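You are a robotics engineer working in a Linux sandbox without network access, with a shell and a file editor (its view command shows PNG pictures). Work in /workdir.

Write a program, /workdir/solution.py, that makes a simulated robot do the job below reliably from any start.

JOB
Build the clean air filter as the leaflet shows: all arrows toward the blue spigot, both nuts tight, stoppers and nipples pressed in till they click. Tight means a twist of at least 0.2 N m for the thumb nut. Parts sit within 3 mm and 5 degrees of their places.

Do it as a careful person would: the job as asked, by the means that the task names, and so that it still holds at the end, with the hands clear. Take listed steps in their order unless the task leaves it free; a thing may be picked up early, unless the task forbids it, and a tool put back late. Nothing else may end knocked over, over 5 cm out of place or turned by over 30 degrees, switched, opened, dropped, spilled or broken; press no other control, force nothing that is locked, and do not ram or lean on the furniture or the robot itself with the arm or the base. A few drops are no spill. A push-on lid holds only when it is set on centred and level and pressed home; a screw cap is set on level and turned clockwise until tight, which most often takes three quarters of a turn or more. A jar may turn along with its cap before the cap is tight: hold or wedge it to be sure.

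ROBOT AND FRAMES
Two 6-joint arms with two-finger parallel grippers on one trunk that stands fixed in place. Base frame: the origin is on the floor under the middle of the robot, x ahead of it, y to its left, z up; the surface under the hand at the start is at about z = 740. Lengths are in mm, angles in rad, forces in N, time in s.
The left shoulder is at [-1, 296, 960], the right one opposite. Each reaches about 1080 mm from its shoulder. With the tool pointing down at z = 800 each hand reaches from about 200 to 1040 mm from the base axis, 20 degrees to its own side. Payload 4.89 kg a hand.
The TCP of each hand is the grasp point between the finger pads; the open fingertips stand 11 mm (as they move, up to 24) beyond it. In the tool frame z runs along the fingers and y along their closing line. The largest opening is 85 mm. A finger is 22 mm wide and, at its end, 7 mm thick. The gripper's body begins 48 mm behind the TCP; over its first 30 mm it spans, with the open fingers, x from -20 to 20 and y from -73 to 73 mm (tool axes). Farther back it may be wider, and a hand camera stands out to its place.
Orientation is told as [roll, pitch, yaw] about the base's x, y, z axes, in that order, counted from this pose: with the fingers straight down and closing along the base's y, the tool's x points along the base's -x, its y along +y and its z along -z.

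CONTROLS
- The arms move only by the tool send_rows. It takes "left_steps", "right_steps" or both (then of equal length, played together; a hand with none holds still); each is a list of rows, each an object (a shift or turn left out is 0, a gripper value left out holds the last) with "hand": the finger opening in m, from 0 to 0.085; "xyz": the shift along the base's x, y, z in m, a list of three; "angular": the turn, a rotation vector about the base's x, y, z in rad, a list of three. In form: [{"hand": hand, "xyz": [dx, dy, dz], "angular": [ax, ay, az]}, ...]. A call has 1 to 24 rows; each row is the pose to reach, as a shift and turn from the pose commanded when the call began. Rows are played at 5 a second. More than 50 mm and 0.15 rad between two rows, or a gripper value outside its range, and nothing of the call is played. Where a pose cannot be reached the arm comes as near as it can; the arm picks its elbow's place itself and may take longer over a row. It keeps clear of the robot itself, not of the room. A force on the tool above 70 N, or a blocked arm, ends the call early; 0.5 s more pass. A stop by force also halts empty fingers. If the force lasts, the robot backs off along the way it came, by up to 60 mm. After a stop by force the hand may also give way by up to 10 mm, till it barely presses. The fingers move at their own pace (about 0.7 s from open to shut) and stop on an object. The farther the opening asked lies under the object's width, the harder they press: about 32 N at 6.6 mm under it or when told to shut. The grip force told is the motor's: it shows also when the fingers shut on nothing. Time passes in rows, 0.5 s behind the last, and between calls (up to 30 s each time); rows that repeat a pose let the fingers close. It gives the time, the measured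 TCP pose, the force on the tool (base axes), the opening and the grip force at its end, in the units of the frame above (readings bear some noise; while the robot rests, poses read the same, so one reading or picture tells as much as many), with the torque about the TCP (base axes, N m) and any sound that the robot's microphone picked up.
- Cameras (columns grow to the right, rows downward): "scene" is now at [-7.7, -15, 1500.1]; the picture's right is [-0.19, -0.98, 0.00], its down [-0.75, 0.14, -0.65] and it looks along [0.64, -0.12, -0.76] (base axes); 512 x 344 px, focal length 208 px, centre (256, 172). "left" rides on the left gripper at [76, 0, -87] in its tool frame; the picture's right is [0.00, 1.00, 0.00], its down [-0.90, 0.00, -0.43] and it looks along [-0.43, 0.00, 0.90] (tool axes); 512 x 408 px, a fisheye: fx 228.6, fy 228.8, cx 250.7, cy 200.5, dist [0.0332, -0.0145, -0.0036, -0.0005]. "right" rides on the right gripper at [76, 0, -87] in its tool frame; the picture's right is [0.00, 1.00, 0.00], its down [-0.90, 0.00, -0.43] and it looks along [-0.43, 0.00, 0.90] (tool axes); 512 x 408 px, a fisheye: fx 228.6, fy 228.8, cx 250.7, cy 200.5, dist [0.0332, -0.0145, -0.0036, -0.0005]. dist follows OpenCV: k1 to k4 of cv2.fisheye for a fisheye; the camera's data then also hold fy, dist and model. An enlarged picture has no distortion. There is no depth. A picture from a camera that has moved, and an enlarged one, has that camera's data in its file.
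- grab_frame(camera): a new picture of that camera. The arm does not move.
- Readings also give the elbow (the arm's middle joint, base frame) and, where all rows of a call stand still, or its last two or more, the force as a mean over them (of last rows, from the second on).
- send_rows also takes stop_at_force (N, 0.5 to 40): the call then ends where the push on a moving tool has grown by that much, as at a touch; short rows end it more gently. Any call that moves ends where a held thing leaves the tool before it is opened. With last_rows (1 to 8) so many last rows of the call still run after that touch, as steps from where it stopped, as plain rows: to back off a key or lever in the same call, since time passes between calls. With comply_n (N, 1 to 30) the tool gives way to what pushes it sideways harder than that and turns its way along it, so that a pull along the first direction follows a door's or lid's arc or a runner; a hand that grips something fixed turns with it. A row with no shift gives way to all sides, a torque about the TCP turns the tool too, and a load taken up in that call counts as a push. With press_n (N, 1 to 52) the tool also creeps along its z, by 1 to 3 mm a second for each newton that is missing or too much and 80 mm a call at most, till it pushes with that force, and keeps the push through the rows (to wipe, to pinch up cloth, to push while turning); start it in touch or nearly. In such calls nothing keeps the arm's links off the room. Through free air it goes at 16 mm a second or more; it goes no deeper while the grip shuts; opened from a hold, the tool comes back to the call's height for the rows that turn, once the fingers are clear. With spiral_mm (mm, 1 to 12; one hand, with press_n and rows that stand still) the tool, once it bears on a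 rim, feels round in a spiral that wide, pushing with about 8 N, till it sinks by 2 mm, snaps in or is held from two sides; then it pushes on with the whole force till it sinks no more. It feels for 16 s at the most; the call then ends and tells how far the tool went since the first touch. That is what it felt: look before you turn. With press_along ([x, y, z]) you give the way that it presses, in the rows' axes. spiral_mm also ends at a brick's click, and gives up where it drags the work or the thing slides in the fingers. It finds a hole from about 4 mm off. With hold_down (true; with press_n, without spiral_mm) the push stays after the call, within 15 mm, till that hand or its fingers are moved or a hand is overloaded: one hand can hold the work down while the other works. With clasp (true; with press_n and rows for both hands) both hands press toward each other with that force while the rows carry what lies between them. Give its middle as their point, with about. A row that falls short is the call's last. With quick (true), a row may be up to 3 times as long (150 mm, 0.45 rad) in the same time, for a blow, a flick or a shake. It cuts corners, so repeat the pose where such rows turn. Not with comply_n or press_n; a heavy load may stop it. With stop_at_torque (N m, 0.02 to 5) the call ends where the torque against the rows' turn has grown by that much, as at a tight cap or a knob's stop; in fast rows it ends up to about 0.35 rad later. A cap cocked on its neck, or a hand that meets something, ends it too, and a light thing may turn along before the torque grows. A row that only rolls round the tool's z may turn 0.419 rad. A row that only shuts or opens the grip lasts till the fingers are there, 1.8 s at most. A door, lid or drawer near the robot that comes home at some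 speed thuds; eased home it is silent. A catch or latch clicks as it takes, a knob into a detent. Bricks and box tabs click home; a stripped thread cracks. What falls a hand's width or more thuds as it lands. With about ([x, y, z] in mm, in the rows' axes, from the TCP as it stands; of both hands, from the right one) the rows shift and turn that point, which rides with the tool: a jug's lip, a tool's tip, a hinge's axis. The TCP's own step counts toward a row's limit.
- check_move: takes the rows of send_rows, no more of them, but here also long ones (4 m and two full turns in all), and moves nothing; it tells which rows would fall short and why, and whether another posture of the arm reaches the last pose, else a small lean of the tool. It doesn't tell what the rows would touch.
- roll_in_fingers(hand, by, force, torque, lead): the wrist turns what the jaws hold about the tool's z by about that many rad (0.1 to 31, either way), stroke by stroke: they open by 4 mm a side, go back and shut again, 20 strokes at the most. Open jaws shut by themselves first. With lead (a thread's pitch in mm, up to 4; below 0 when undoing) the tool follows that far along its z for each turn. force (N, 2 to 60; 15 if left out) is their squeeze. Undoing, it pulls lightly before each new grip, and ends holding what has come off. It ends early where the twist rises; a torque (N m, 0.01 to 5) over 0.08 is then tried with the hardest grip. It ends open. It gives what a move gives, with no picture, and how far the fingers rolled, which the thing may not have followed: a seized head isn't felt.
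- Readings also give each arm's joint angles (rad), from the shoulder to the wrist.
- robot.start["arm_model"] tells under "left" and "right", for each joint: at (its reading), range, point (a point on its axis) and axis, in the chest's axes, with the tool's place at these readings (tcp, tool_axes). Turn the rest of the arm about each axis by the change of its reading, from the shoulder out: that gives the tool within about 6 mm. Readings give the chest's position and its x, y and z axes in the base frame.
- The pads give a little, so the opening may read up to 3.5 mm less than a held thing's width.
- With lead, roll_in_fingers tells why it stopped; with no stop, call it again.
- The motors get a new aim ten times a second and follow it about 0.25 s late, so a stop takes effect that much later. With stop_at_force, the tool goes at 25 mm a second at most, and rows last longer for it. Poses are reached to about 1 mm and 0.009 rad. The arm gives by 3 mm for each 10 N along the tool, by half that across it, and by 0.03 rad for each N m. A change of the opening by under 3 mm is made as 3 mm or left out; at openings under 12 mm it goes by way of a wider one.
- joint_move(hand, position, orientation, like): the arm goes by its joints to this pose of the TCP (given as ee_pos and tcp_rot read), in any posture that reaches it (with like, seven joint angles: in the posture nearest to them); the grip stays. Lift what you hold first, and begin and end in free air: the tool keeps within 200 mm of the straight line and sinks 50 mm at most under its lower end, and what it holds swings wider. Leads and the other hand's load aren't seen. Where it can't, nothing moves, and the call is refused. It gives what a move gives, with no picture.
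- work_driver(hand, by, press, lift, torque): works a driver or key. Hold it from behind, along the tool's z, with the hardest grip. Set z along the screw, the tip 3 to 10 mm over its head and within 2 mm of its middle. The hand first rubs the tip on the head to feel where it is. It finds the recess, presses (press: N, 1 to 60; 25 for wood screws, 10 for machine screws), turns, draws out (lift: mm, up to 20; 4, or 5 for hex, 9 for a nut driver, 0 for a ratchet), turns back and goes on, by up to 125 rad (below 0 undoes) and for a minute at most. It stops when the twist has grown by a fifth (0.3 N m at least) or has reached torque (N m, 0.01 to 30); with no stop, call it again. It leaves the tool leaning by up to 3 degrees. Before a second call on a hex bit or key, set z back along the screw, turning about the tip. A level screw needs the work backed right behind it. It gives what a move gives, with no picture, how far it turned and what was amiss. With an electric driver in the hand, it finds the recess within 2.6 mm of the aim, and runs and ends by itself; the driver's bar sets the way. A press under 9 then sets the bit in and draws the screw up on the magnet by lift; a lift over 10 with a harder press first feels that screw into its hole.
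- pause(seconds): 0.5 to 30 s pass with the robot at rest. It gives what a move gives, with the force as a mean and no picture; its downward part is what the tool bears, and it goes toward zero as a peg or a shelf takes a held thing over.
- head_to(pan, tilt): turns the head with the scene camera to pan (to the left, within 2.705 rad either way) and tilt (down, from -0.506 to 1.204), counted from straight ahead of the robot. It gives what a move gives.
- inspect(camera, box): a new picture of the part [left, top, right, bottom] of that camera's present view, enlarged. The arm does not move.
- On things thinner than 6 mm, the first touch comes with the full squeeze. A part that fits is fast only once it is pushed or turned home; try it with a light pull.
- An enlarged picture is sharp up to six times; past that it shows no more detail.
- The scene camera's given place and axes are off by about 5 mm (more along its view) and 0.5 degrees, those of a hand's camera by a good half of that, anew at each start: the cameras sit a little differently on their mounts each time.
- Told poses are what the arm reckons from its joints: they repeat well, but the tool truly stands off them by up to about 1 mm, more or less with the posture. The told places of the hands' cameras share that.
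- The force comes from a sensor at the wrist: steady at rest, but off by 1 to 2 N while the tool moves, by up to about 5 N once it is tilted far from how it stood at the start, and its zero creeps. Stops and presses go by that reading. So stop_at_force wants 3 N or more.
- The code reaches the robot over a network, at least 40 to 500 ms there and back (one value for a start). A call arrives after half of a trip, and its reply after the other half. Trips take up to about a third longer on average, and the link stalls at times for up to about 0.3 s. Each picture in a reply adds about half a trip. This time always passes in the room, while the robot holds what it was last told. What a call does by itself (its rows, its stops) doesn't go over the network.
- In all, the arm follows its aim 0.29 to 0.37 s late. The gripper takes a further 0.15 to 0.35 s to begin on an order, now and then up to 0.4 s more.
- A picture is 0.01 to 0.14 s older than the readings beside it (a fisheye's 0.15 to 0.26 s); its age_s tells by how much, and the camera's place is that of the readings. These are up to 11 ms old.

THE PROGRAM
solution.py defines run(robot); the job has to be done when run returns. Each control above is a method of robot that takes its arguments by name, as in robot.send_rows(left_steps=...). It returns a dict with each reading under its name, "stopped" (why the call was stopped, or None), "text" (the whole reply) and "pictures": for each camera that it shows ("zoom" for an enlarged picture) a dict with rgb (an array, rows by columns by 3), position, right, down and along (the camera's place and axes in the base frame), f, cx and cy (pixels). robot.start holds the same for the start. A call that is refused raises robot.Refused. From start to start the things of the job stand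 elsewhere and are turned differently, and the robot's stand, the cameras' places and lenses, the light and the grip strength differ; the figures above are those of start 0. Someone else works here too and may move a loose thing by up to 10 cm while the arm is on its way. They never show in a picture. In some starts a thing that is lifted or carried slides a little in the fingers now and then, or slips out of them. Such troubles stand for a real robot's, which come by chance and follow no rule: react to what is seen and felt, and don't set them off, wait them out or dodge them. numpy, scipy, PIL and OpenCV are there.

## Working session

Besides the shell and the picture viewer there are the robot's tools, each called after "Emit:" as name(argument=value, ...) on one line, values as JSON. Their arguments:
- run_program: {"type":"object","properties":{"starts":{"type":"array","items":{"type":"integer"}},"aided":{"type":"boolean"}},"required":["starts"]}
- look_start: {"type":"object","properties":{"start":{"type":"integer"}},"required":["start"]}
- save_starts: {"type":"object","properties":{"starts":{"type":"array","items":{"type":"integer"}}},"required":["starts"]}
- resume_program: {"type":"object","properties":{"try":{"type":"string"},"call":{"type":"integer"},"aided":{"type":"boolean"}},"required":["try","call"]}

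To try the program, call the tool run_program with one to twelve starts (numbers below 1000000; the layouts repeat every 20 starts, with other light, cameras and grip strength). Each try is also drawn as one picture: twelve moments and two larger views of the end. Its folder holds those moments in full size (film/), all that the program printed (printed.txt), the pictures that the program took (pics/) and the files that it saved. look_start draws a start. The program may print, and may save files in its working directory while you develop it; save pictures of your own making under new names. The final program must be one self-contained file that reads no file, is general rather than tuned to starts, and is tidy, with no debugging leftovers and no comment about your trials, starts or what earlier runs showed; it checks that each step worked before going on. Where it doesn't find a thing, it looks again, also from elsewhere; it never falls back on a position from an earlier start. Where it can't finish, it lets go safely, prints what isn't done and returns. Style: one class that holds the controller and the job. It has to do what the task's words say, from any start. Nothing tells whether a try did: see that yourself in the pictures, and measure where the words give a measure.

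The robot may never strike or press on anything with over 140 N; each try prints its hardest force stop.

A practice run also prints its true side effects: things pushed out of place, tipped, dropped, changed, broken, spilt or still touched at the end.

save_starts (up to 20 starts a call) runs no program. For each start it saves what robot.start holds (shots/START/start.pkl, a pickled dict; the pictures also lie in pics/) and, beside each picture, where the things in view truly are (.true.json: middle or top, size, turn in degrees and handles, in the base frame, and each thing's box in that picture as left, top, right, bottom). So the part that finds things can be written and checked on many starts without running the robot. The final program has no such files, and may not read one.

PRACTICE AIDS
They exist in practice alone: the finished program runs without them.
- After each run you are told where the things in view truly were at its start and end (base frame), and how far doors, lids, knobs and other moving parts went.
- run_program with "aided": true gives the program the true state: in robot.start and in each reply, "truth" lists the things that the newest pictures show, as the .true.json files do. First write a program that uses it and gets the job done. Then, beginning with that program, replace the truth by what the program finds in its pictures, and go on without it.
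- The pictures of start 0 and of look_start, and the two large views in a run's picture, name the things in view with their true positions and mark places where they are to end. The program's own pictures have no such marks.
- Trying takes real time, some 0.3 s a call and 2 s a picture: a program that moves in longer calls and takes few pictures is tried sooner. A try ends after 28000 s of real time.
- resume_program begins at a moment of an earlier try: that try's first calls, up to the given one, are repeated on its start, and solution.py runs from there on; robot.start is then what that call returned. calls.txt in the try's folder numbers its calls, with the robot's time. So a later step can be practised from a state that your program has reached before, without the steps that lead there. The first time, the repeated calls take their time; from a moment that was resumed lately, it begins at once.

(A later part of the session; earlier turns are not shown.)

Emit:
run_program(starts=[300,301,306,307,309,310,311,313,314,317,318,319])

```text
start 300: the program ran to its end; ended at 1187 s after 384 calls; force stops 0; side effects: none; picture: runs/014_start300/film.png
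truly, at the start (base frame, mm): filter housing middle [715.0, -126.0, 783.0], turned -90.0 degrees; mesh guard middle [809.0, -261.0, 770.0], turned -28.0 degrees; coarse cartridge middle [790.0, 159.0, 770.0], turned 138.0 degrees; medium cartridge middle [588.0, -522.0, 770.0], turned 95.0 degrees; fine cartridge middle [784.0, 252.0, 770.0], turned -85.0 degrees; carbon cartridge middle [615.0, -404.0, 770.0], turned -173.0 degrees; absolute cartridge middle [513.0, 101.0, 770.0], turned -88.0 degrees; safety cartridge middle [674.0, -449.0, 770.0], turned 40.0 degrees; flow straightener middle [629.0, 106.0, 770.0], turned -12.0 degrees; housing cover middle [514.0, -121.0, 755.0], turned -92.0 degrees; blanking stopper middle [487.0, -370.0, 748.0], turned -51.0 degrees; blanking stopper middle [874.0, -410.0, 748.0], turned -24.0 degrees; pressure nipple middle [547.0, -401.0, 748.0], turned 82.0 degrees; pressure nipple middle [610.0, 245.0, 748.0], turned 55.0 degrees; blanking stopper middle [504.0, -434.0, 748.0], turned -75.0 degrees; thumb nut middle [434.0, -132.0, 747.0], turned -75.0 degrees
truly, at the end (base frame, mm): filter housing middle [714.0, -125.0, 783.0], turned -90.0 degrees; mesh guard middle [714.0, 8.0, 778.0], turned -90.0 degrees; coarse cartridge middle [714.0, -31.0, 778.0], turned -90.0 degrees; medium cartridge middle [714.0, -69.0, 778.0], turned -90.0 degrees; fine cartridge middle [714.0, -106.0, 778.0], turned -90.0 degrees; carbon cartridge middle [714.0, -144.0, 778.0], turned -90.0 degrees; absolute cartridge middle [714.0, -182.0, 778.0], turned -90.0 degrees; safety cartridge middle [715.0, -221.0, 778.0], turned -90.0 degrees; flow straightener middle [715.0, -259.0, 778.0], turned -90.0 degrees; housing cover middle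 [714.0, -125.0, 824.0], turned -90.0 degrees; blanking stopper middle [714.0, -11.0, 820.0], turned 130.0 degrees; blanking stopper middle [714.0, -49.0, 820.0], turned -170.0 degrees; pressure nipple middle [715.0, -163.0, 828.0], turned -91.0 degrees; pressure nipple middle [715.0, -201.0, 828.0], turned -77.0 degrees; blanking stopper middle [715.0, -239.0, 820.0], turned 111.0 degrees; thumb nut middle [714.0, 52.0, 824.0], turned -14.0 degrees
The filter is built.

start 301: the program ran to its end; ended at 1404 s after 468 calls; force stops 0; side effects: none; picture: runs/014_start301/film.png
truly, at the start (base frame, mm): filter housing middle [700.0, -80.0, 783.0], turned -90.0 degrees; mesh guard middle [631.0, -330.0, 770.0], turned -114.0 degrees; coarse cartridge middle [461.0, 252.0, 770.0], turned -173.0 degrees; medium cartridge middle [716.0, -344.0, 770.0], turned -152.0 degrees; fine cartridge middle [784.0, 69.0, 770.0], turned 25.0 degrees; carbon cartridge middle [747.0, -445.0, 770.0], turned -143.0 degrees; absolute cartridge middle [597.0, 153.0, 770.0], turned -119.0 degrees; safety cartridge middle [573.0, -517.0, 770.0], turned 85.0 degrees; flow straightener middle [805.0, 224.0, 770.0], turned 66.0 degrees; housing cover middle [505.0, -96.0, 755.0], turned -91.0 degrees; blanking stopper middle [583.0, -404.0, 748.0], turned 154.0 degrees; blanking stopper middle [632.0, 51.0, 748.0], turned 20.0 degrees; pressure nipple middle [741.0, 199.0, 748.0], turned -123.0 degrees; pressure nipple middle [790.0, -57.0, 748.0], turned 77.0 degrees; blanking stopper middle [429.0, -137.0, 748.0], turned -85.0 degrees; thumb nut middle [878.0, 183.0, 747.0], turned -68.0 degrees
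truly, at the end (base frame, mm): filter housing middle [701.0, -80.0, 783.0], turned -90.0 degrees; mesh guard middle [701.0, 53.0, 778.0], turned -90.0 degrees; coarse cartridge middle [701.0, 15.0, 778.0], turned -90.0 degrees; medium cartridge middle [701.0, -23.0, 778.0], turned -90.0 degrees; fine cartridge middle [701.0, -61.0, 778.0], turned -90.0 degrees; carbon cartridge middle [700.0, -99.0, 778.0], turned -90.0 degrees; absolute cartridge middle [701.0, -137.0, 778.0], turned -90.0 degrees; safety cartridge middle [701.0, -175.0, 778.0], turned -91.0 degrees; flow straightener middle [701.0, -213.0, 778.0], turned -90.0 degrees; housing cover middle [701.0, -80.0, 824.0], turned -90.0 degrees; blanking stopper middle [700.0, -194.0, 820.0], turned 94.0 degrees; blanking stopper middle [701.0, 34.0, 820.0], turned 130.0 degrees; pressure nipple middle [701.0, -118.0, 828.0], turned -72.0 degrees; pressure nipple middle [700.0, -156.0, 828.0], turned -158.0 degrees; blanking stopper middle [701.0, -4.0, 820.0], turned -69.0 degrees; thumb nut middle [701.0, 97.0, 824.0], turned 153.0 degrees
safety cartridge: stopped in row 12 (right hand): the held thing left the tool; the commanded pose is now the measured one
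thumb nut: it did not get tight
thumb nut: the fingers did not close on it
The filter is built.

start 306: the program ran to its end; ended at 1119 s after 403 calls; force stops 0; side effects: none; picture: runs/014_start306/film.png
truly, at the start (base frame, mm): filter housing middle [700.0, -80.0, 783.0], turned -90.0 degrees; mesh guard middle [617.0, -493.0, 770.0], turned 108.0 degrees; coarse cartridge middle [605.0, 251.0, 770.0], turned 36.0 degrees; medium cartridge middle [814.0, -370.0, 770.0], turned 99.0 degrees; fine cartridge middle [761.0, 239.0, 770.0], turned -26.0 degrees; carbon cartridge middle [500.0, -394.0, 770.0], turned 134.0 degrees; absolute cartridge middle [448.0, 108.0, 770.0], turned -172.0 degrees; safety cartridge middle [779.0, -151.0, 770.0], turned 11.0 degrees; flow straightener middle [786.0, -27.0, 770.0], turned 178.0 degrees; housing cover middle [513.0, -92.0, 755.0], turned -90.0 degrees; blanking stopper middle [517.0, -328.0, 748.0], turned -157.0 degrees; blanking stopper middle [566.0, -422.0, 748.0], turned -50.0 degrees; pressure nipple middle [695.0, 193.0, 748.0], turned -170.0 degrees; pressure nipple middle [799.0, 80.0, 748.0], turned 62.0 degrees; blanking stopper middle [604.0, -343.0, 748.0], turned -179.0 degrees; thumb nut middle [615.0, 152.0, 747.0], turned 72.0 degrees
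truly, at the end (base frame, mm): filter housing middle [700.0, -80.0, 783.0], turned -90.0 degrees; mesh guard middle [699.0, 53.0, 778.0], turned -90.0 degrees; coarse cartridge middle [699.0, 15.0, 778.0], turned -90.0 degrees; medium cartridge middle [700.0, -23.0, 778.0], turned -90.0 degrees; fine cartridge middle [700.0, -61.0, 778.0], turned -90.0 degrees; carbon cartridge middle [700.0, -99.0, 778.0], turned -90.0 degrees; absolute cartridge middle [699.0, -137.0, 778.0], turned -90.0 degrees; safety cartridge middle [699.0, -175.0, 778.0], turned -90.0 degrees; flow straightener middle [699.0, -213.0, 778.0], turned -90.0 degrees; housing cover middle [700.0, -80.0, 824.0], turned -90.0 degrees; blanking stopper middle [700.0, -4.0, 820.0], turned -147.0 degrees; blanking stopper middle [700.0, -194.0, 820.0], turned 108.0 degrees; pressure nipple middle [700.0, -118.0, 828.0], turned -96.0 degrees; pressure nipple middle [700.0, -156.0, 828.0], turned -55.0 degrees; blanking stopper middle [700.0, 34.0, 820.0], turned 166.0 degrees; thumb nut middle [700.0, 97.0, 824.0], turned 131.0 degrees
The filter is built.

start 307: the program ran to its end; ended at 1246 s after 411 calls; force stops 0; side effects: none; picture: runs/014_start307/film.png
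truly, at the start (base frame, mm): filter housing middle [700.0, -80.0, 783.0], turned -90.0 degrees; mesh guard middle [522.0, -398.0, 770.0], turned 81.0 degrees; coarse cartridge middle [545.0, 326.0, 770.0], turned -153.0 degrees; medium cartridge middle [838.0, -322.0, 770.0], turned 97.0 degrees; fine cartridge middle [587.0, 242.0, 770.0], turned -13.0 degrees; carbon cartridge middle [786.0, -201.0, 770.0], turned 79.0 degrees; absolute cartridge middle [504.0, 256.0, 770.0], turned -36.0 degrees; safety cartridge middle [679.0, -400.0, 770.0], turned 75.0 degrees; flow straightener middle [557.0, 121.0, 770.0], turned -107.0 degrees; housing cover middle [461.0, -90.0, 755.0], turned -90.0 degrees; blanking stopper middle [530.0, -132.0, 748.0], turned -91.0 degrees; blanking stopper middle [541.0, 72.0, 748.0], turned -18.0 degrees; pressure nipple middle [633.0, -30.0, 748.0], turned -73.0 degrees; pressure nipple middle [652.0, 239.0, 748.0], turned 156.0 degrees; blanking stopper middle [582.0, -519.0, 748.0], turned -136.0 degrees; thumb nut middle [805.0, 159.0, 747.0], turned -173.0 degrees
truly, at the end (base frame, mm): filter housing middle [700.0, -80.0, 783.0], turned -90.0 degrees; mesh guard middle [700.0, 53.0, 778.0], turned -90.0 degrees; coarse cartridge middle [700.0, 15.0, 778.0], turned -90.0 degrees; medium cartridge middle [699.0, -23.0, 778.0], turned -90.0 degrees; fine cartridge middle [699.0, -61.0, 778.0], turned -90.0 degrees; carbon cartridge middle [700.0, -99.0, 778.0], turned -90.0 degrees; absolute cartridge middle [699.0, -137.0, 778.0], turned -90.0 degrees; safety cartridge middle [699.0, -175.0, 778.0], turned -90.0 degrees; flow straightener middle [700.0, -213.0, 778.0], turned -90.0 degrees; housing cover middle [699.0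, -80.0, 824.0], turned -90.0 degrees; blanking stopper middle [699.0, -4.0, 820.0], turned -69.0 degrees; blanking stopper middle [699.0, 34.0, 820.0], turned 131.0 degrees; pressure nipple middle [700.0, -118.0, 828.0], turned -76.0 degrees; pressure nipple middle [700.0, -156.0, 828.0], turned -91.0 degrees; blanking stopper middle [700.0, -194.0, 820.0], turned -119.0 degrees; thumb nut middle [699.0, 97.0, 824.0], turned -118.0 degrees
stopper: stopped in row 24 (right hand): the held thing left the tool; the commanded pose is now the measured one
The filter is built.

start 309: the program ran to its end; ended at 1581 s after 597 calls; force stops 0; side effects: none; picture: runs/014_start309/film.png
truly, at the start (base frame, mm): filter housing middle [696.0, -197.0, 783.0], turned -84.0 degrees; mesh guard middle [735.0, -457.0, 770.0], turned 2.0 degrees; coarse cartridge middle [794.0, -34.0, 770.0], turned -179.0 degrees; medium cartridge middle [592.0, -620.0, 770.0], turned 77.0 degrees; fine cartridge middle [587.0, 56.0, 770.0], turned -47.0 degrees; carbon cartridge middle [661.0, -460.0, 770.0], turned 35.0 degrees; absolute cartridge middle [647.0, 71.0, 770.0], turned 174.0 degrees; safety cartridge middle [573.0, -495.0, 770.0], turned 103.0 degrees; flow straightener middle [620.0, 189.0, 770.0], turned 108.0 degrees; housing cover middle [500.0, -180.0, 755.0], turned -90.0 degrees; blanking stopper middle [435.0, -184.0, 748.0], turned 146.0 degrees; blanking stopper middle [534.0, -448.0, 748.0], turned -21.0 degrees; pressure nipple middle [591.0, -418.0, 748.0], turned 56.0 degrees; pressure nipple middle [573.0, -22.0, 748.0], turned 159.0 degrees; thumb nut middle [724.0, 79.0, 747.0], turned 131.0 degrees; thumb nut middle [731.0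, -516.0, 747.0], turned 94.0 degrees
truly, at the end (base frame, mm): filter housing middle [695.0, -196.0, 783.0], turned -84.0 degrees; mesh guard middle [682.0, -65.0, 778.0], turned -84.0 degrees; coarse cartridge middle [686.0, -102.0, 778.0], turned -84.0 degrees; medium cartridge middle [690.0, -140.0, 778.0], turned -84.0 degrees; fine cartridge middle [693.0, -178.0, 778.0], turned -84.0 degrees; carbon cartridge middle [697.0, -215.0, 778.0], turned -84.0 degrees; absolute cartridge middle [701.0, -253.0, 778.0], turned -85.0 degrees; safety cartridge middle [705.0, -291.0, 778.0], turned -85.0 degrees; flow straightener middle [709.0, -329.0, 778.0], turned -84.0 degrees; housing cover middle [695.0, -197.0, 824.0], turned -84.0 degrees; blanking stopper middle [683.0, -83.0, 820.0], turned -98.0 degrees; blanking stopper middle [707.0, -310.0, 820.0], turned -105.0 degrees; pressure nipple middle [699.0, -235.0, 828.0], turned -125.0 degrees; pressure nipple middle [703.0, -272.0, 828.0], turned -104.0 degrees; thumb nut middle [678.0, -20.0, 824.0], turned -159.0 degrees; thumb nut middle [713.0, -373.0, 824.0], turned 6.0 degrees
coarse cartridge: it slipped out of the fingers
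coarse cartridge: the fingers met something on their way down
coarse cartridge: it is no longer where it was
The filter is built.

start 310: the program ran to its end; ended at 1285 s after 350 calls; force stops 0; side effects: none; picture: runs/014_start310/film.png
truly, at the start (base frame, mm): filter housing middle [639.0, -86.0, 783.0], turned -92.0 degrees; mesh guard middle [440.0, -417.0, 770.0], turned 51.0 degrees; coarse cartridge middle [690.0, 208.0, 770.0], turned -124.0 degrees; medium cartridge middle [809.0, -345.0, 770.0], turned 107.0 degrees; fine cartridge middle [549.0, 183.0, 770.0], turned -65.0 degrees; carbon cartridge middle [768.0, -267.0, 770.0], turned 174.0 degrees; absolute cartridge middle [735.0, 5.0, 770.0], turned -117.0 degrees; safety cartridge middle [633.0, -473.0, 770.0], turned -175.0 degrees; flow straightener middle [454.0, 180.0, 770.0], turned 115.0 degrees; housing cover middle [430.0, -119.0, 755.0], turned 98.0 degrees; blanking stopper middle [476.0, 311.0, 748.0], turned 164.0 degrees; blanking stopper middle [533.0, -261.0, 748.0], turned -42.0 degrees; pressure nipple middle [428.0, 116.0, 748.0], turned 66.0 degrees; pressure nipple middle [733.0, 78.0, 748.0], turned -147.0 degrees; blanking stopper middle [630.0, -343.0, 748.0], turned -21.0 degrees; thumb nut middle [761.0, -151.0, 747.0], turned 78.0 degrees
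truly, at the end (base frame, mm): filter housing middle [639.0, -86.0, 783.0], turned -92.0 degrees; mesh guard middle [644.0, 47.0, 778.0], turned -92.0 degrees; coarse cartridge middle [642.0, 9.0, 778.0], turned -92.0 degrees; medium cartridge middle [642.0, -30.0, 778.0], turned -92.0 degrees; fine cartridge middle [640.0, -67.0, 778.0], turned -92.0 degrees; carbon cartridge middle [639.0, -105.0, 778.0], turned -92.0 degrees; absolute cartridge middle [638.0, -143.0, 778.0], turned -92.0 degrees; safety cartridge middle [636.0, -181.0, 778.0], turned -92.0 degrees; flow straightener middle [635.0, -220.0, 778.0], turned -92.0 degrees; housing cover middle [640.0, -86.0, 824.0], turned -92.0 degrees; blanking stopper middle [476.0, 311.0, 748.0], turned 164.0 degrees; blanking stopper middle [533.0, -261.0, 748.0], turned -42.0 degrees; pressure nipple middle [428.0, 116.0, 748.0], turned 66.0 degrees; pressure nipple middle [733.0, 78.0, 748.0], turned -147.0 degrees; blanking stopper middle [630.0, -343.0, 748.0], turned -21.0 degrees; thumb nut middle [645.0, 90.0, 824.0], turned 127.0 degrees
thumb nut: stopped in row 5 (right hand): the held thing left the tool; the commanded pose is now the measured one
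thumb nut: no way to take it was found
thumb nut: no way to take it was found
thumb nut: no way to take it was found
thumb nut: no way to take it was found
thumb nut: no way to take it was found
thumb nut: no way to take it was found
thumb nut: no way to take it was found
thumb nut: no way to take it was found
thumb nut: no way to take it was found
thumb nut: no way to take it was found
thumb nut: no way to take it was found
thumb nut: no way to take it was found
thumb nut: no way to take it was found
gave up on the thumb nut
Not done: thumb nut, stopper, stopper, stopper, red nipple, blue nipple

start 311: the program ran to its end; ended at 1256 s after 411 calls; force stops 0; side effects: none; picture: runs/014_start311/film.png
truly, at the start (base frame, mm): filter housing middle [600.0, -180.0, 783.0], turned -90.0 degrees; mesh guard middle [695.0, -474.0, 770.0], turned -143.0 degrees; coarse cartridge middle [591.0, 84.0, 770.0], turned -88.0 degrees; medium cartridge middle [472.0, -472.0, 770.0], turned -178.0 degrees; fine cartridge middle [468.0, 234.0, 770.0], turned -9.0 degrees; carbon cartridge middle [767.0, -616.0, 770.0], turned 136.0 degrees; absolute cartridge middle [783.0, 151.0, 770.0], turned 123.0 degrees; safety cartridge middle [490.0, -394.0, 770.0], turned -126.0 degrees; flow straightener middle [416.0, 146.0, 770.0], turned -139.0 degrees; housing cover middle [392.0, -186.0, 755.0], turned -91.0 degrees; blanking stopper middle [684.0, -225.0, 748.0], turned 132.0 degrees; blanking stopper middle [325.0, -53.0, 748.0], turned 33.0 degrees; pressure nipple middle [684.0, -140.0, 748.0], turned -88.0 degrees; pressure nipple middle [581.0, 165.0, 748.0], turned 157.0 degrees; blanking stopper middle [616.0, -503.0, 748.0], turned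 -156.0 degrees; thumb nut middle [450.0, 70.0, 747.0], turned 18.0 degrees
truly, at the end (base frame, mm): filter housing middle [597.0, -180.0, 783.0], turned -90.0 degrees; mesh guard middle [596.0, -47.0, 778.0], turned -90.0 degrees; coarse cartridge middle [597.0, -86.0, 778.0], turned -90.0 degrees; medium cartridge middle [597.0, -123.0, 778.0], turned -90.0 degrees; fine cartridge middle [597.0, -161.0, 778.0], turned -90.0 degrees; carbon cartridge middle [597.0, -199.0, 778.0], turned -90.0 degrees; absolute cartridge middle [597.0, -237.0, 778.0], turned -90.0 degrees; safety cartridge middle [598.0, -275.0, 778.0], turned -89.0 degrees; flow straightener middle [598.0, -314.0, 778.0], turned -90.0 degrees; housing cover middle [597.0, -179.0, 824.0], turned -90.0 degrees; blanking stopper middle [597.0, -103.0, 820.0], turned -95.0 degrees; pressure nipple middle [597.0, -217.0, 828.0], turned -163.0 degrees; pressure nipple middle [597.0, -255.0, 828.0], turned -108.0 degrees; blanking stopper middle [598.0, -293.0, 820.0], turned 112.0 degrees; thumb nut middle [598.0, -357.0, 824.0], turned -124.0 degrees; thumb nut middle [596.0, -3.0, 824.0], turned 171.0 degrees
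thumb nut: the fingers did not close on it
stopper: it is not seen in its place
The filter is built.

start 313: the program ran to its end; ended at 1320 s after 460 calls; force stops 0; side effects: none; picture: runs/014_start313/film.png
truly, at the start (base frame, mm): filter housing middle [608.0, -176.0, 783.0], turned -88.0 degrees; mesh guard middle [623.0, -583.0, 770.0], turned -72.0 degrees; coarse cartridge middle [688.0, 84.0, 770.0], turned 51.0 degrees; medium cartridge middle [669.0, -471.0, 770.0], turned 31.0 degrees; fine cartridge middle [512.0, 129.0, 770.0], turned 82.0 degrees; carbon cartridge middle [361.0, -448.0, 770.0], turned 1.0 degrees; absolute cartridge middle [500.0, 15.0, 770.0], turned -49.0 degrees; safety cartridge middle [510.0, -545.0, 770.0], turned -128.0 degrees; flow straightener middle [580.0, 117.0, 770.0], turned -16.0 degrees; housing cover middle [394.0, -202.0, 755.0], turned -88.0 degrees; blanking stopper middle [458.0, -433.0, 748.0], turned -175.0 degrees; blanking stopper middle [434.0, 55.0, 748.0], turned 0.0 degrees; pressure nipple middle [367.0, 61.0, 748.0], turned -85.0 degrees; pressure nipple middle [538.0, 233.0, 748.0], turned 10.0 degrees; blanking stopper middle [488.0, -320.0, 748.0], turned 12.0 degrees; thumb nut middle [697.0, -69.0, 747.0], turned 53.0 degrees
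truly, at the end (base frame, mm): filter housing middle [607.0, -176.0, 783.0], turned -88.0 degrees; mesh guard middle [602.0, -43.0, 778.0], turned -88.0 degrees; coarse cartridge middle [604.0, -81.0, 778.0], turned -88.0 degrees; medium cartridge middle [605.0, -119.0, 778.0], turned -87.0 degrees; fine cartridge middle [607.0, -156.0, 778.0], turned -88.0 degrees; carbon cartridge middle [608.0, -195.0, 778.0], turned -88.0 degrees; absolute cartridge middle [610.0, -233.0, 778.0], turned -88.0 degrees; safety cartridge middle [611.0, -271.0, 778.0], turned -88.0 degrees; flow straightener middle [613.0, -309.0, 778.0], turned -88.0 degrees; housing cover middle [607.0, -176.0, 824.0], turned -88.0 degrees; blanking stopper middle [611.0, -290.0, 820.0], turned 111.0 degrees; blanking stopper middle [603.0, -62.0, 820.0], turned 133.0 degrees; pressure nipple middle [609.0, -214.0, 828.0], turned -109.0 degrees; pressure nipple middle [610.0, -252.0, 828.0], turned 92.0 degrees; blanking stopper middle [604.0, -100.0, 820.0], turned 74.0 degrees; thumb nut middle [615.0, -353.0, 824.0], turned -160.0 degrees
cover: stopped in row 6 (right hand): the held thing left the tool; the commanded pose is now the measured one
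thumb nut: stopped in row 5 (right hand): the held thing left the tool; the commanded pose is now the measured one
thumb nut: it is no longer where it was
thumb nut: no way to take it was found
thumb nut: no way to take it was found
The filter is built.

start 314: the program ran to its end; ended at 1094 s after 382 calls; force stops 0; side effects: none; picture: runs/014_start314/film.png
truly, at the start (base frame, mm): filter housing middle [700.0, -80.0, 783.0], turned -90.0 degrees; mesh guard middle [612.0, -315.0, 770.0], turned -46.0 degrees; coarse cartridge middle [556.0, 185.0, 770.0], turned 74.0 degrees; medium cartridge middle [798.0, -294.0, 770.0], turned -174.0 degrees; fine cartridge middle [513.0, 233.0, 770.0], turned -88.0 degrees; carbon cartridge middle [832.0, -529.0, 770.0], turned 31.0 degrees; absolute cartridge middle [606.0, 295.0, 770.0], turned 122.0 degrees; safety cartridge middle [669.0, -391.0, 770.0], turned -139.0 degrees; flow straightener middle [614.0, 230.0, 770.0], turned 92.0 degrees; housing cover middle [500.0, -80.0, 755.0], turned -90.0 degrees; blanking stopper middle [433.0, -225.0, 748.0], turned -24.0 degrees; blanking stopper middle [741.0, 192.0, 748.0], turned 148.0 degrees; pressure nipple middle [465.0, -376.0, 748.0], turned 90.0 degrees; pressure nipple middle [525.0, -315.0, 748.0], turned 18.0 degrees; blanking stopper middle [821.0, -139.0, 748.0], turned -117.0 degrees; thumb nut middle [571.0, 124.0, 747.0], turned 179.0 degrees
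truly, at the end (base frame, mm): filter housing middle [699.0, -80.0, 783.0], turned -90.0 degrees; mesh guard middle [699.0, 53.0, 778.0], turned -90.0 degrees; coarse cartridge middle [699.0, 15.0, 778.0], turned -90.0 degrees; medium cartridge middle [699.0, -23.0, 778.0], turned -90.0 degrees; fine cartridge middle [699.0, -60.0, 778.0], turned -90.0 degrees; carbon cartridge middle [700.0, -99.0, 778.0], turned -90.0 degrees; absolute cartridge middle [700.0, -137.0, 778.0], turned -90.0 degrees; safety cartridge middle [699.0, -175.0, 778.0], turned -90.0 degrees; flow straightener middle [699.0, -213.0, 778.0], turned -90.0 degrees; housing cover middle [700.0, -79.0, 824.0], turned -90.0 degrees; blanking stopper middle [700.0, -193.0, 820.0], turned 109.0 degrees; blanking stopper middle [700.0, 35.0, 820.0], turned 47.0 degrees; pressure nipple middle [700.0, -117.0, 828.0], turned -89.0 degrees; pressure nipple middle [700.0, -155.0, 828.0], turned -113.0 degrees; blanking stopper middle [700.0, -3.0, 820.0], turned -56.0 degrees; thumb nut middle [699.0, 97.0, 824.0], turned -112.0 degrees
The filter is built.

start 317: the program ran to its end; ended at 1044 s after 368 calls; force stops 0; side effects: none; picture: runs/014_start317/film.png
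truly, at the start (base frame, mm): filter housing middle [737.0, -102.0, 783.0], turned -78.0 degrees; mesh guard middle [596.0, -370.0, 770.0], turned -171.0 degrees; coarse cartridge middle [821.0, 241.0, 770.0], turned -52.0 degrees; medium cartridge middle [811.0, -504.0, 770.0], turned 2.0 degrees; fine cartridge middle [697.0, 158.0, 770.0], turned -98.0 degrees; carbon cartridge middle [489.0, -566.0, 770.0], turned -160.0 degrees; absolute cartridge middle [524.0, 259.0, 770.0], turned 132.0 degrees; safety cartridge middle [563.0, -479.0, 770.0], turned 88.0 degrees; flow straightener middle [649.0, 244.0, 770.0], turned -95.0 degrees; housing cover middle [486.0, -135.0, 755.0], turned -78.0 degrees; blanking stopper middle [476.0, 96.0, 748.0], turned -47.0 degrees; blanking stopper middle [587.0, 57.0, 748.0], turned 7.0 degrees; pressure nipple middle [534.0, -374.0, 748.0], turned -68.0 degrees; pressure nipple middle [531.0, 98.0, 748.0], turned 106.0 degrees; blanking stopper middle [677.0, -389.0, 748.0], turned -172.0 degrees; thumb nut middle [565.0, 175.0, 747.0], turned -125.0 degrees
truly, at the end (base frame, mm): filter housing middle [737.0, -102.0, 783.0], turned -78.0 degrees; mesh guard middle [708.0, 28.0, 778.0], turned -78.0 degrees; coarse cartridge middle [716.0, -9.0, 778.0], turned -78.0 degrees; medium cartridge middle [725.0, -46.0, 778.0], turned -78.0 degrees; fine cartridge middle [733.0, -83.0, 778.0], turned -78.0 degrees; carbon cartridge middle [740.0, -120.0, 778.0], turned -78.0 degrees; absolute cartridge middle [749.0, -158.0, 778.0], turned -78.0 degrees; safety cartridge middle [757.0, -195.0, 778.0], turned -78.0 degrees; flow straightener middle [765.0, -232.0, 778.0], turned -78.0 degrees; housing cover middle [737.0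, -102.0, 824.0], turned -78.0 degrees; blanking stopper middle [720.0, -27.0, 820.0], turned 123.0 degrees; blanking stopper middle [712.0, 10.0, 820.0], turned 123.0 degrees; pressure nipple middle [745.0, -139.0, 828.0], turned -116.0 degrees; pressure nipple middle [753.0, -176.0, 828.0], turned -98.0 degrees; blanking stopper middle [761.0, -213.0, 820.0], turned -179.0 degrees; thumb nut middle [699.0, 71.0, 824.0], turned 112.0 degrees
The filter is built.

start 318: the program ran to its end; ended at 1165 s after 429 calls; force stops 0; side effects: none; picture: runs/014_start318/film.png
truly, at the start (base frame, mm): filter housing middle [750.0, -80.0, 783.0], turned -90.0 degrees; mesh guard middle [649.0, -249.0, 770.0], turned 58.0 degrees; coarse cartridge middle [708.0, 209.0, 770.0], turned -121.0 degrees; medium cartridge middle [666.0, -454.0, 770.0], turned 40.0 degrees; fine cartridge middle [621.0, 152.0, 770.0], turned -14.0 degrees; carbon cartridge middle [928.0, -365.0, 770.0], turned -94.0 degrees; absolute cartridge middle [857.0, 341.0, 770.0], turned 38.0 degrees; safety cartridge middle [905.0, -482.0, 770.0], turned 107.0 degrees; flow straightener middle [844.0, 115.0, 770.0], turned 40.0 degrees; housing cover middle [558.0, -111.0, 755.0], turned -90.0 degrees; blanking stopper middle [677.0, -132.0, 748.0], turned 1.0 degrees; blanking stopper middle [727.0, -365.0, 748.0], turned -7.0 degrees; pressure nipple middle [603.0, -440.0, 748.0], turned 73.0 degrees; pressure nipple middle [810.0, 216.0, 748.0], turned -57.0 degrees; blanking stopper middle [484.0, -82.0, 748.0], turned -39.0 degrees; thumb nut middle [488.0, 239.0, 747.0], turned -158.0 degrees
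truly, at the end (base frame, mm): filter housing middle [749.0, -81.0, 783.0], turned -89.0 degrees; mesh guard middle [748.0, 53.0, 778.0], turned -89.0 degrees; coarse cartridge middle [749.0, 14.0, 778.0], turned -89.0 degrees; medium cartridge middle [749.0, -23.0, 778.0], turned -89.0 degrees; fine cartridge middle [749.0, -62.0, 778.0], turned -90.0 degrees; carbon cartridge middle [749.0, -99.0, 778.0], turned -89.0 degrees; absolute cartridge middle [750.0, -137.0, 778.0], turned -90.0 degrees; safety cartridge middle [751.0, -176.0, 778.0], turned -89.0 degrees; flow straightener middle [752.0, -214.0, 778.0], turned -89.0 degrees; housing cover middle [750.0, -80.0, 824.0], turned -89.0 degrees; blanking stopper middle [748.0, 34.0, 820.0], turned 149.0 degrees; blanking stopper middle [752.0, -194.0, 820.0], turned 76.0 degrees; pressure nipple middle [750.0, -118.0, 828.0], turned -87.0 degrees; pressure nipple middle [751.0, -156.0, 828.0], turned 57.0 degrees; blanking stopper middle [749.0, -4.0, 820.0], turned -69.0 degrees; thumb nut middle [752.0, -258.0, 824.0], turned 26.0 degrees
stopper: the fingers did not close on it
The filter is built.

start 319: the program ran to its end; ended at 2752 s after 906 calls; force stops 0; side effects: none; picture: runs/014_start319/film.png
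truly, at the start (base frame, mm): filter housing middle [700.0, -80.0, 783.0], turned -90.0 degrees; mesh guard middle [429.0, -154.0, 770.0], turned 19.0 degrees; coarse cartridge middle [742.0, 337.0, 770.0], turned 66.0 degrees; medium cartridge middle [841.0, -462.0, 770.0], turned 156.0 degrees; fine cartridge middle [651.0, 257.0, 770.0], turned 77.0 degrees; carbon cartridge middle [563.0, -470.0, 770.0], turned 125.0 degrees; absolute cartridge middle [574.0, 311.0, 770.0], turned -132.0 degrees; safety cartridge middle [467.0, -432.0, 770.0], turned -90.0 degrees; flow straightener middle [534.0, 236.0, 770.0], turned -6.0 degrees; housing cover middle [504.0, -163.0, 755.0], turned 90.0 degrees; blanking stopper middle [825.0, -186.0, 748.0], turned -1.0 degrees; blanking stopper middle [802.0, -226.0, 748.0], turned 116.0 degrees; pressure nipple middle [600.0, -329.0, 748.0], turned 85.0 degrees; pressure nipple middle [791.0, -107.0, 748.0], turned -100.0 degrees; blanking stopper middle [612.0, 65.0, 748.0], turned 88.0 degrees; thumb nut middle [546.0, 156.0, 747.0], turned 64.0 degrees
truly, at the end (base frame, mm): filter housing middle [700.0, -81.0, 783.0], turned -90.0 degrees; mesh guard middle [699.0, 53.0, 778.0], turned -90.0 degrees; coarse cartridge middle [699.0, 14.0, 778.0], turned -89.0 degrees; medium cartridge middle [699.0, -24.0, 778.0], turned -90.0 degrees; fine cartridge middle [699.0, -62.0, 778.0], turned -90.0 degrees; carbon cartridge middle [699.0, -99.0, 778.0], turned -90.0 degrees; absolute cartridge middle [700.0, -138.0, 778.0], turned -90.0 degrees; safety cartridge middle [700.0, -175.0, 778.0], turned -90.0 degrees; flow straightener middle [700.0, -214.0, 778.0], turned -90.0 degrees; housing cover middle [700.0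, -82.0, 824.0], turned -90.0 degrees; blanking stopper middle [699.0, -6.0, 820.0], turned -153.0 degrees; pressure nipple middle [720.0, 10.0, 825.0], turned -119.0 degrees; blanking stopper middle [699.0, 32.0, 820.0], turned 133.0 degrees; thumb nut middle [699.0, 96.0, 824.0], turned -58.0 degrees; thumb nut middle [700.0, -258.0, 824.0], turned 106.0 degrees
fine cartridge: stopped in row 11 (left hand): the held thing left the tool; the commanded pose is now the measured one
absolute cartridge: the right arm has no clear way
red nipple: it is not seen between the fingers
the red nipple was not found
Not done: red nipple, blue nipple
```

```bash
cd /workdir; echo 310; grep -n -B6 -A22 -m1 "TROUBLE" runs/014_start310/log.txt | cut -c1-260; echo 319; grep -n -B8 -A14 "TROUBLE.*red nipple" runs/014_start319/log.txt | cut -c1-260; grep -E "fallen|examine" runs/014_start319/log.txt | cut -c1-200 | tail -30
```

```text
310
84-  [62] #223 t580 roll nut 0.62 d [0. 0. 0.] r [0. 0. 0.] F [0.5, 0.0, -0.4] z 846.2
85-  [63] #225 t581 seated nut fill 0.91 unl 0.11 0.71 d [ 0.5 -0.2 -0. ] r [ 0.  0. -0.] 
86-PLAN thumb nut at [ 551.1  -421.45  740.  ] up [0. 0. 1.] right w26 o40 tilt 15>15 cam low cost 2.3 relay [ 412.6 -135.6  740. ] 84.2s #225
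87-  [64] #227 t616 confirm nut fill 0.70 [ 0.36 -0.88  0.     nan] 0.76 d [-1.11  0.31  0.  ] r [ 0.  0. -0.] 
88-  [64] #230 t623 grasp nut 26.80 d [ 0.01 -0.09 -0.57] r [ 0.15 -0.07  0.22] 
89-   #232 t626.6 send_rows ['stopped in row 5 (right hand): the held thing left the tool; the commanded pose is now the measured one']
90:TROUBLE [65] #233 t626.6 thumb nut: stopped in row 5 (right hand): the held thing left the tool; the commanded pose is now the measured one; tool (510.8,-347.6,798.9) yaw 158.4 up [ 0.24 -0.09 -0.97] w 0.0
91-  [66] #236 t631 seat cover 0.89 d [ 0.25 -0.25  0.  ] r [ 0.    0.   -0.09] 
92-  [67] #237 t631 seated nut fill 0.20 unl 0.60 0.27 d [-0.44 -0.48  3.01] r [ 0.  0. -0.] 
93-SURVEY BEGIN [67] lost_at [ 510.8 -347.6  828.9] ['thumb nut']
94-SURVEY t 634.2 [68] stopper 536,-263 0.85; stopper 633,-344 0.84; stopper 473,311 0.80; thumb n 532,-445 0.76; red nip 424,106 0.76; blue ni 742,84 0.64 MISSING []
95-PLAN thumb nut at [ 531.9  -444.56  740.  ] up [0. 0. 1.] right w26 o40 tilt 15>15 cam low cost 2.5 relay [ 412.6 -135.6  740. ] 82.2s #239
96-  [69] #241 t668 confirm nut fill 0.99 [ 0.37 -0.92  0.02   nan] 0.62 d [ 0.21 -0.77 15.  ] r [-179.96    3.56   -0.  ] 
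97-TROUBLE [70] #242 t667.7 thumb nut: no way to take it was found; tool (528.9,-440.9,841.9) yaw 138.8 up [ 0.19 -0.17 -0.97] w 50.0
98-  [71] #245 t680 seat cover 0.88 d [ 0.08 -0.04  0.  ] r [ 0.    0.   -0.02] 
99-  [72] #246 t680 seated nut fill 0.26 unl 0.60 0.28 d [-0.23  1.45  2.98] r [0. 0. 0.] 
100-SURVEY BEGIN [72] lost_at [ 532.11 -445.33  745.  ] ['thumb nut']
101-SURVEY t 683.0 [73] stopper 536,-263 0.85; stopper 633,-344 0.84; stopper 473,311 0.80; thumb n 531,-445 0.79; red nip 424,106 0.76; blue ni 742,84 0.64 MISSING []
102-PLAN thumb nut at [ 530.83 -444.57  740.  ] up [0. 0. 1.] right w26 o40 tilt 15>15 cam low cost 2.3 relay [ 412.6 -135.6  740. ] 80.2s #248
103-  [74] #250 t716 confirm nut fill 0.99 [ 0.4  -0.96 -0.01   nan] 0.61 d [ 0.76 -1.16 15.  ] r [-179.79    8.78   -0.  ] 
104-TROUBLE [75] #251 t716.0 thumb nut: no way to take it was found; tool (526.6,-442.6,842.5) yaw 157.3 up [ 0.24 -0.1  -0.97] w 50.0
105-  [76] #254 t727 seat cover 0.90 d [-0.08  0.02  0.  ] r [0.   0.   0.03] 
106-  [77] #255 t727 seated nut fill 0.21 unl 0.60 0.24 d [-0.35 -0.3   3.01] r [ 0.  0. -0.] 
107-SURVEY BEGIN [77] lost_at [ 531.59 -445.73  745.  ] ['thumb nut']
108-SURVEY t 730.2 [78] stopper 536,-263 0.85; stopper 633,-344 0.84; stopper 473,311 0.80; thumb n 531,-444 0.78; red nip 424,106 0.76; blue ni 742,84 0.64 MISSING []
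109-PLAN thumb nut at [ 530.98 -444.29  740.  ] up [0. 0. 1.] right w26 o40 tilt 15>15 cam low cost 2.3 relay [ 412.6 -135.6  740. ] 87.7s #257
110-  [79] #259 t763 confirm nut fill 0.93 [ 0.41 -0.95 -0.01   nan] 0.61 d [ 0.79 -1.65 15.  ] r [-179.99   -1.55   -0.  ] 
111-TROUBLE [80] #260 t763.3 thumb nut: no way to take it was found; tool (526.6,-442.1,841.8) yaw 160.6 up [ 0.24 -0.08 -0.97] w 50.0
112-  [81] #263 t778 seat cover 0.89 d [-0.13  0.02  0.  ] r [ 0.    0.   -0.01] 
319
189-  [170] #570 t1707 seated stopper fill 1.00 unl 0.09 0.66 d [-0.96  0.48  0.03] r [0. 0. 0.] 
190-   #574 t1714.4 send_rows ['heard: snap']
191-  [170] #574 t1714 press stopper 1.00 d [-0.22 -0.78 -0.17] r [-0.4   0.11 -0.18] F [-1.2, -0.2, 3.1] z 854.7
192-PLAN red nipple at [ 598.74 -340.26  748.  ] up [0.09 1.   0.  ] right w16 o30 tilt 30>60 cam high cost 13.7 direct 1.0s #575
193-  [171] #577 t1722 confirm nipple fill 0.89 [ 1.21 -0.17 -0.25   nan] 0.85 d [-0.2   0.53  0.  ] r [-0. -0. -0.] 
194-  [171] #581 t1731 grasp nipple 16.00 d [ 0.39 -0.54 -0.72] r [ 0.22  0.18 -0.  ] 
195-  [172] #584 t1739 seat cover 0.85 d [-0.71  1.01  0.  ] r [0.   0.   0.03] 
196-  [173] #585 t1739 grip nipple 0.47 d [-1.49 -0.42 -1.36] r [  0.02 -11.67   0.05] 
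197:TROUBLE [174] #586 t1738.6 red nipple: it is not seen between the fingers; tool (700.5,-161.7,888.3) yaw 90.5 up [-0.01  0.87 -0.5 ] w 15.1
198-   #587 t1740.3 send_rows ['stopped in row 3 (right hand): the held thing left the tool; the commanded pose is now the measured one']
199-  [175] #589 t1745 seat cover 0.88 d [ 0.04 -0.5   0.  ] r [0.   0.   0.01] 
200-  [176] #590 t1745 seated nipple fill 0.33 unl 0.62 0.36 d [ 0.09 -0.6  -0.03] r [0. 0. 0.] 
201-SURVEY BEGIN [176] lost_at [ 700.3 -161.9  918.2] ['red nipple']
202-LOOKFALLEN [178] [ 700.3 -161.9  740. ] ['red nipple']
203-LOOKFALLEN [207] [ 753.4  -200.19  740.  ] ['red nipple']
204-LOOKFALLEN [211] [638.81 -79.79 740.  ] ['red nipple']
205-  [214] #674 t1991 fallen nipple 0.76 d [709.83  14.72 824.79] r [ 22.83  87.88 -22.83] (709.8,14.7,824.8) yaw 18.8 up [ 0.87 -0.49 -0.  ]
206-  [218] #684 t2027 examine nipple 0.56 d [-0.01  0.59  0.62] r [ 0.   -0.    0.02] (709.8,15.3,825.4) yaw -2.3 up [ 0.87 -0.49 -0.  ]
207-LOOKFALLEN [219] [ 638.09 -289.79  740.  ] ['red nipple']
208-LOOKFALLEN [223] [843.81 -80.5  740.  ] ['red nipple']
209-LOOKFALLEN [227] [ 523.4 -199.4  740. ] ['red nipple']
210-LOOKFALLEN [231] [ 843.09 -290.5   740.  ] ['red nipple']
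211-LOOKFALLEN [235] [754.23  39.81 740.  ] ['red nipple']
  [44] #125 t256 fallen cartridge 0.58 d [591.3  238.14 749.97] r [ 107.51   41.67 -100.59] (591.3,238.1,750.0) yaw 56.2 up [-0.75 -0.66 -0.07]
  [48] #134 t292 examine cartridge 0.57 d [-3.19 -2.79 -2.  ] r [ 116.09 -131.96   -1.73] (588.1,235.4,748.0) yaw -26.0 up [0.75 0.66 0.  ]
  [77] #198 t468 fallen cartridge 0.99 d [696.05  56.99 781.03] r [-65.54 -71.58  65.49] (696.1,57.0,781.0) yaw 90.0 up [-1.  0.  0.]
  [77] #198 t468 fallen cartridge 0.66 d [584.2  231.67 748.16] r [ 32.18 -85.76  32.18] (584.2,231.7,748.2) yaw -112.4 up [-0.75 -0.66 -0.  ]
  [81] #207 t508 examine cartridge 0.56 d [-2.66  2.61 -0.11] r [ 0.   -0.    0.02] (581.5,234.3,748.0) yaw 135.3 up [-0.75 -0.66 -0.  ]
  [81] #207 t508 fallen cartridge 0.63 d [511.84  -0.11 751.2 ] r [-70.07  73.82  69.6 ] (511.8,-0.1,751.2) yaw -131.4 up [ 0.    1.   -0.06]
  [81] #207 t508 fallen cartridge 0.65 d [509.54   2.36 741.52] r [-69.47 -69.16 -69.47] (509.5,2.4,741.5) yaw 49.1 up [0.01 1.   0.  ]
  [85] #217 t532 fallen cartridge 1.00 d [697.42  53.02 797.88] r [ 69.49 -69.15  69.49] (697.4,53.0,797.9) yaw -77.9 up [ 0.01 -1.    0.  ]
  [85] #217 t532 fallen cartridge 1.00 d [700.66  16.   798.77] r [ 69.6  -69.08  69.6 ] (700.7,16.0,798.8) yaw 78.8 up [ 0.01 -1.   -0.  ]
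  [85] #217 t532 fallen cartridge 0.61 d [701.74 -23.03 800.08] r [-69.2  -69.34 -69.2 ] (701.7,-23.0,800.1) yaw 155.9 up [-0.  1. -0.]
  [89] #226 t571 fallen cartridge 0.64 d [585.92 233.49 770.05] r [-142.09  -51.85  -60.83] (585.9,233.5,770.0) yaw 39.3 up [ 0.54  0.49 -0.68]
  [93] #235 t604 examine cartridge 0.00 d [0. 0. 0.] r [0. 0. 0.] (585.9,233.5,770.0) yaw 39.3 up [ 0.54  0.49 -0.68]
  [97] #244 t624 fallen cartridge 0.66 d [369.89  55.38 738.38] r [-78.18 -49.54 -51.88] (369.9,55.4,738.4) yaw -4.2 up [0.01 1.   0.03]
  [97] #244 t624 fallen cartridge 0.63 d [369.42 118.08 737.08] r [-68.14 -36.92 -62.09] (369.4,118.1,737.1) yaw -39.8 up [0.13 0.95 0.29]
  [97] #244 t624 fallen cartridge 0.58 d [388.84 -44.5  733.52] r [-128.27   12.62   27.51] (388.8,-44.5,733.5) yaw 0.0 up [-0.27  0.76 -0.59]
  [105] #264 t708 fallen cartridge 0.86 d [584.77 234.52 747.69] r [-37.98 -84.07 -37.98] (584.8,234.5,747.7) yaw 86.5 up [-0.66  0.75  0.  ]
  [109] #273 t746 examine cartridge 0.66 d [0.23 0.14 0.01] r [-0.   -0.   -0.17] (585.0,234.7,747.7) yaw 164.8 up [-0.66  0.75  0.  ]
  [214] #674 t1991 fallen nipple 0.76 d [709.83  14.72 824.79] r [ 22.83  87.88 -22.83] (709.8,14.7,824.8) yaw 18.8 up [ 0.87 -0.49 -0.  ]
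  [218] #684 t2027 examine nipple 0.56 d [-0.01  0.59  0.62] r [ 0.   -0.    0.02] (709.8,15.3,825.4) yaw -2.3 up [ 0.87 -0.49 -0.  ]
  [238] #736 t2193 fallen nipple 0.69 d [709.62  14.58 824.17] r [ 22.75  87.9  -22.75] (709.6,14.6,824.2) yaw 114.7 up [ 0.87 -0.48 -0.  ]
  [242] #745 t2224 examine nipple 0.61 d [-0.07 -0.2  -0.15] r [ 0.   0.  -0.1] (709.6,14.4,824.0) yaw 40.2 up [ 0.87 -0.49 -0.  ]
  [261] #793 t2386 fallen nipple 0.75 d [709.44  15.59 825.14] r [ 23.79  87.7  -23.79] (709.4,15.6,825.1) yaw 93.1 up [ 0.86 -0.51 -0.  ]
  [265] #802 t2418 examine nipple 0.54 d [ 0.38 -0.1   0.24] r [ 0.   -0.    1.34] (709.8,15.5,825.4) yaw -167.6 up [ 0.87 -0.48  0.  ]
  [265] #802 t2418 fallen nipple 0.72 d [749.75 -26.49 750.37] r [-37.93  16.91 127.45] (749.8,-26.5,750.4) yaw 131.9 up [-0.36  0.41  0.84]
  [269] #811 t2439 examine nipple 0.00 d [0. 0. 0.] r [0. 0. 0.] (749.8,-26.5,750.4) yaw 131.9 up [-0.36  0.41  0.84]
```

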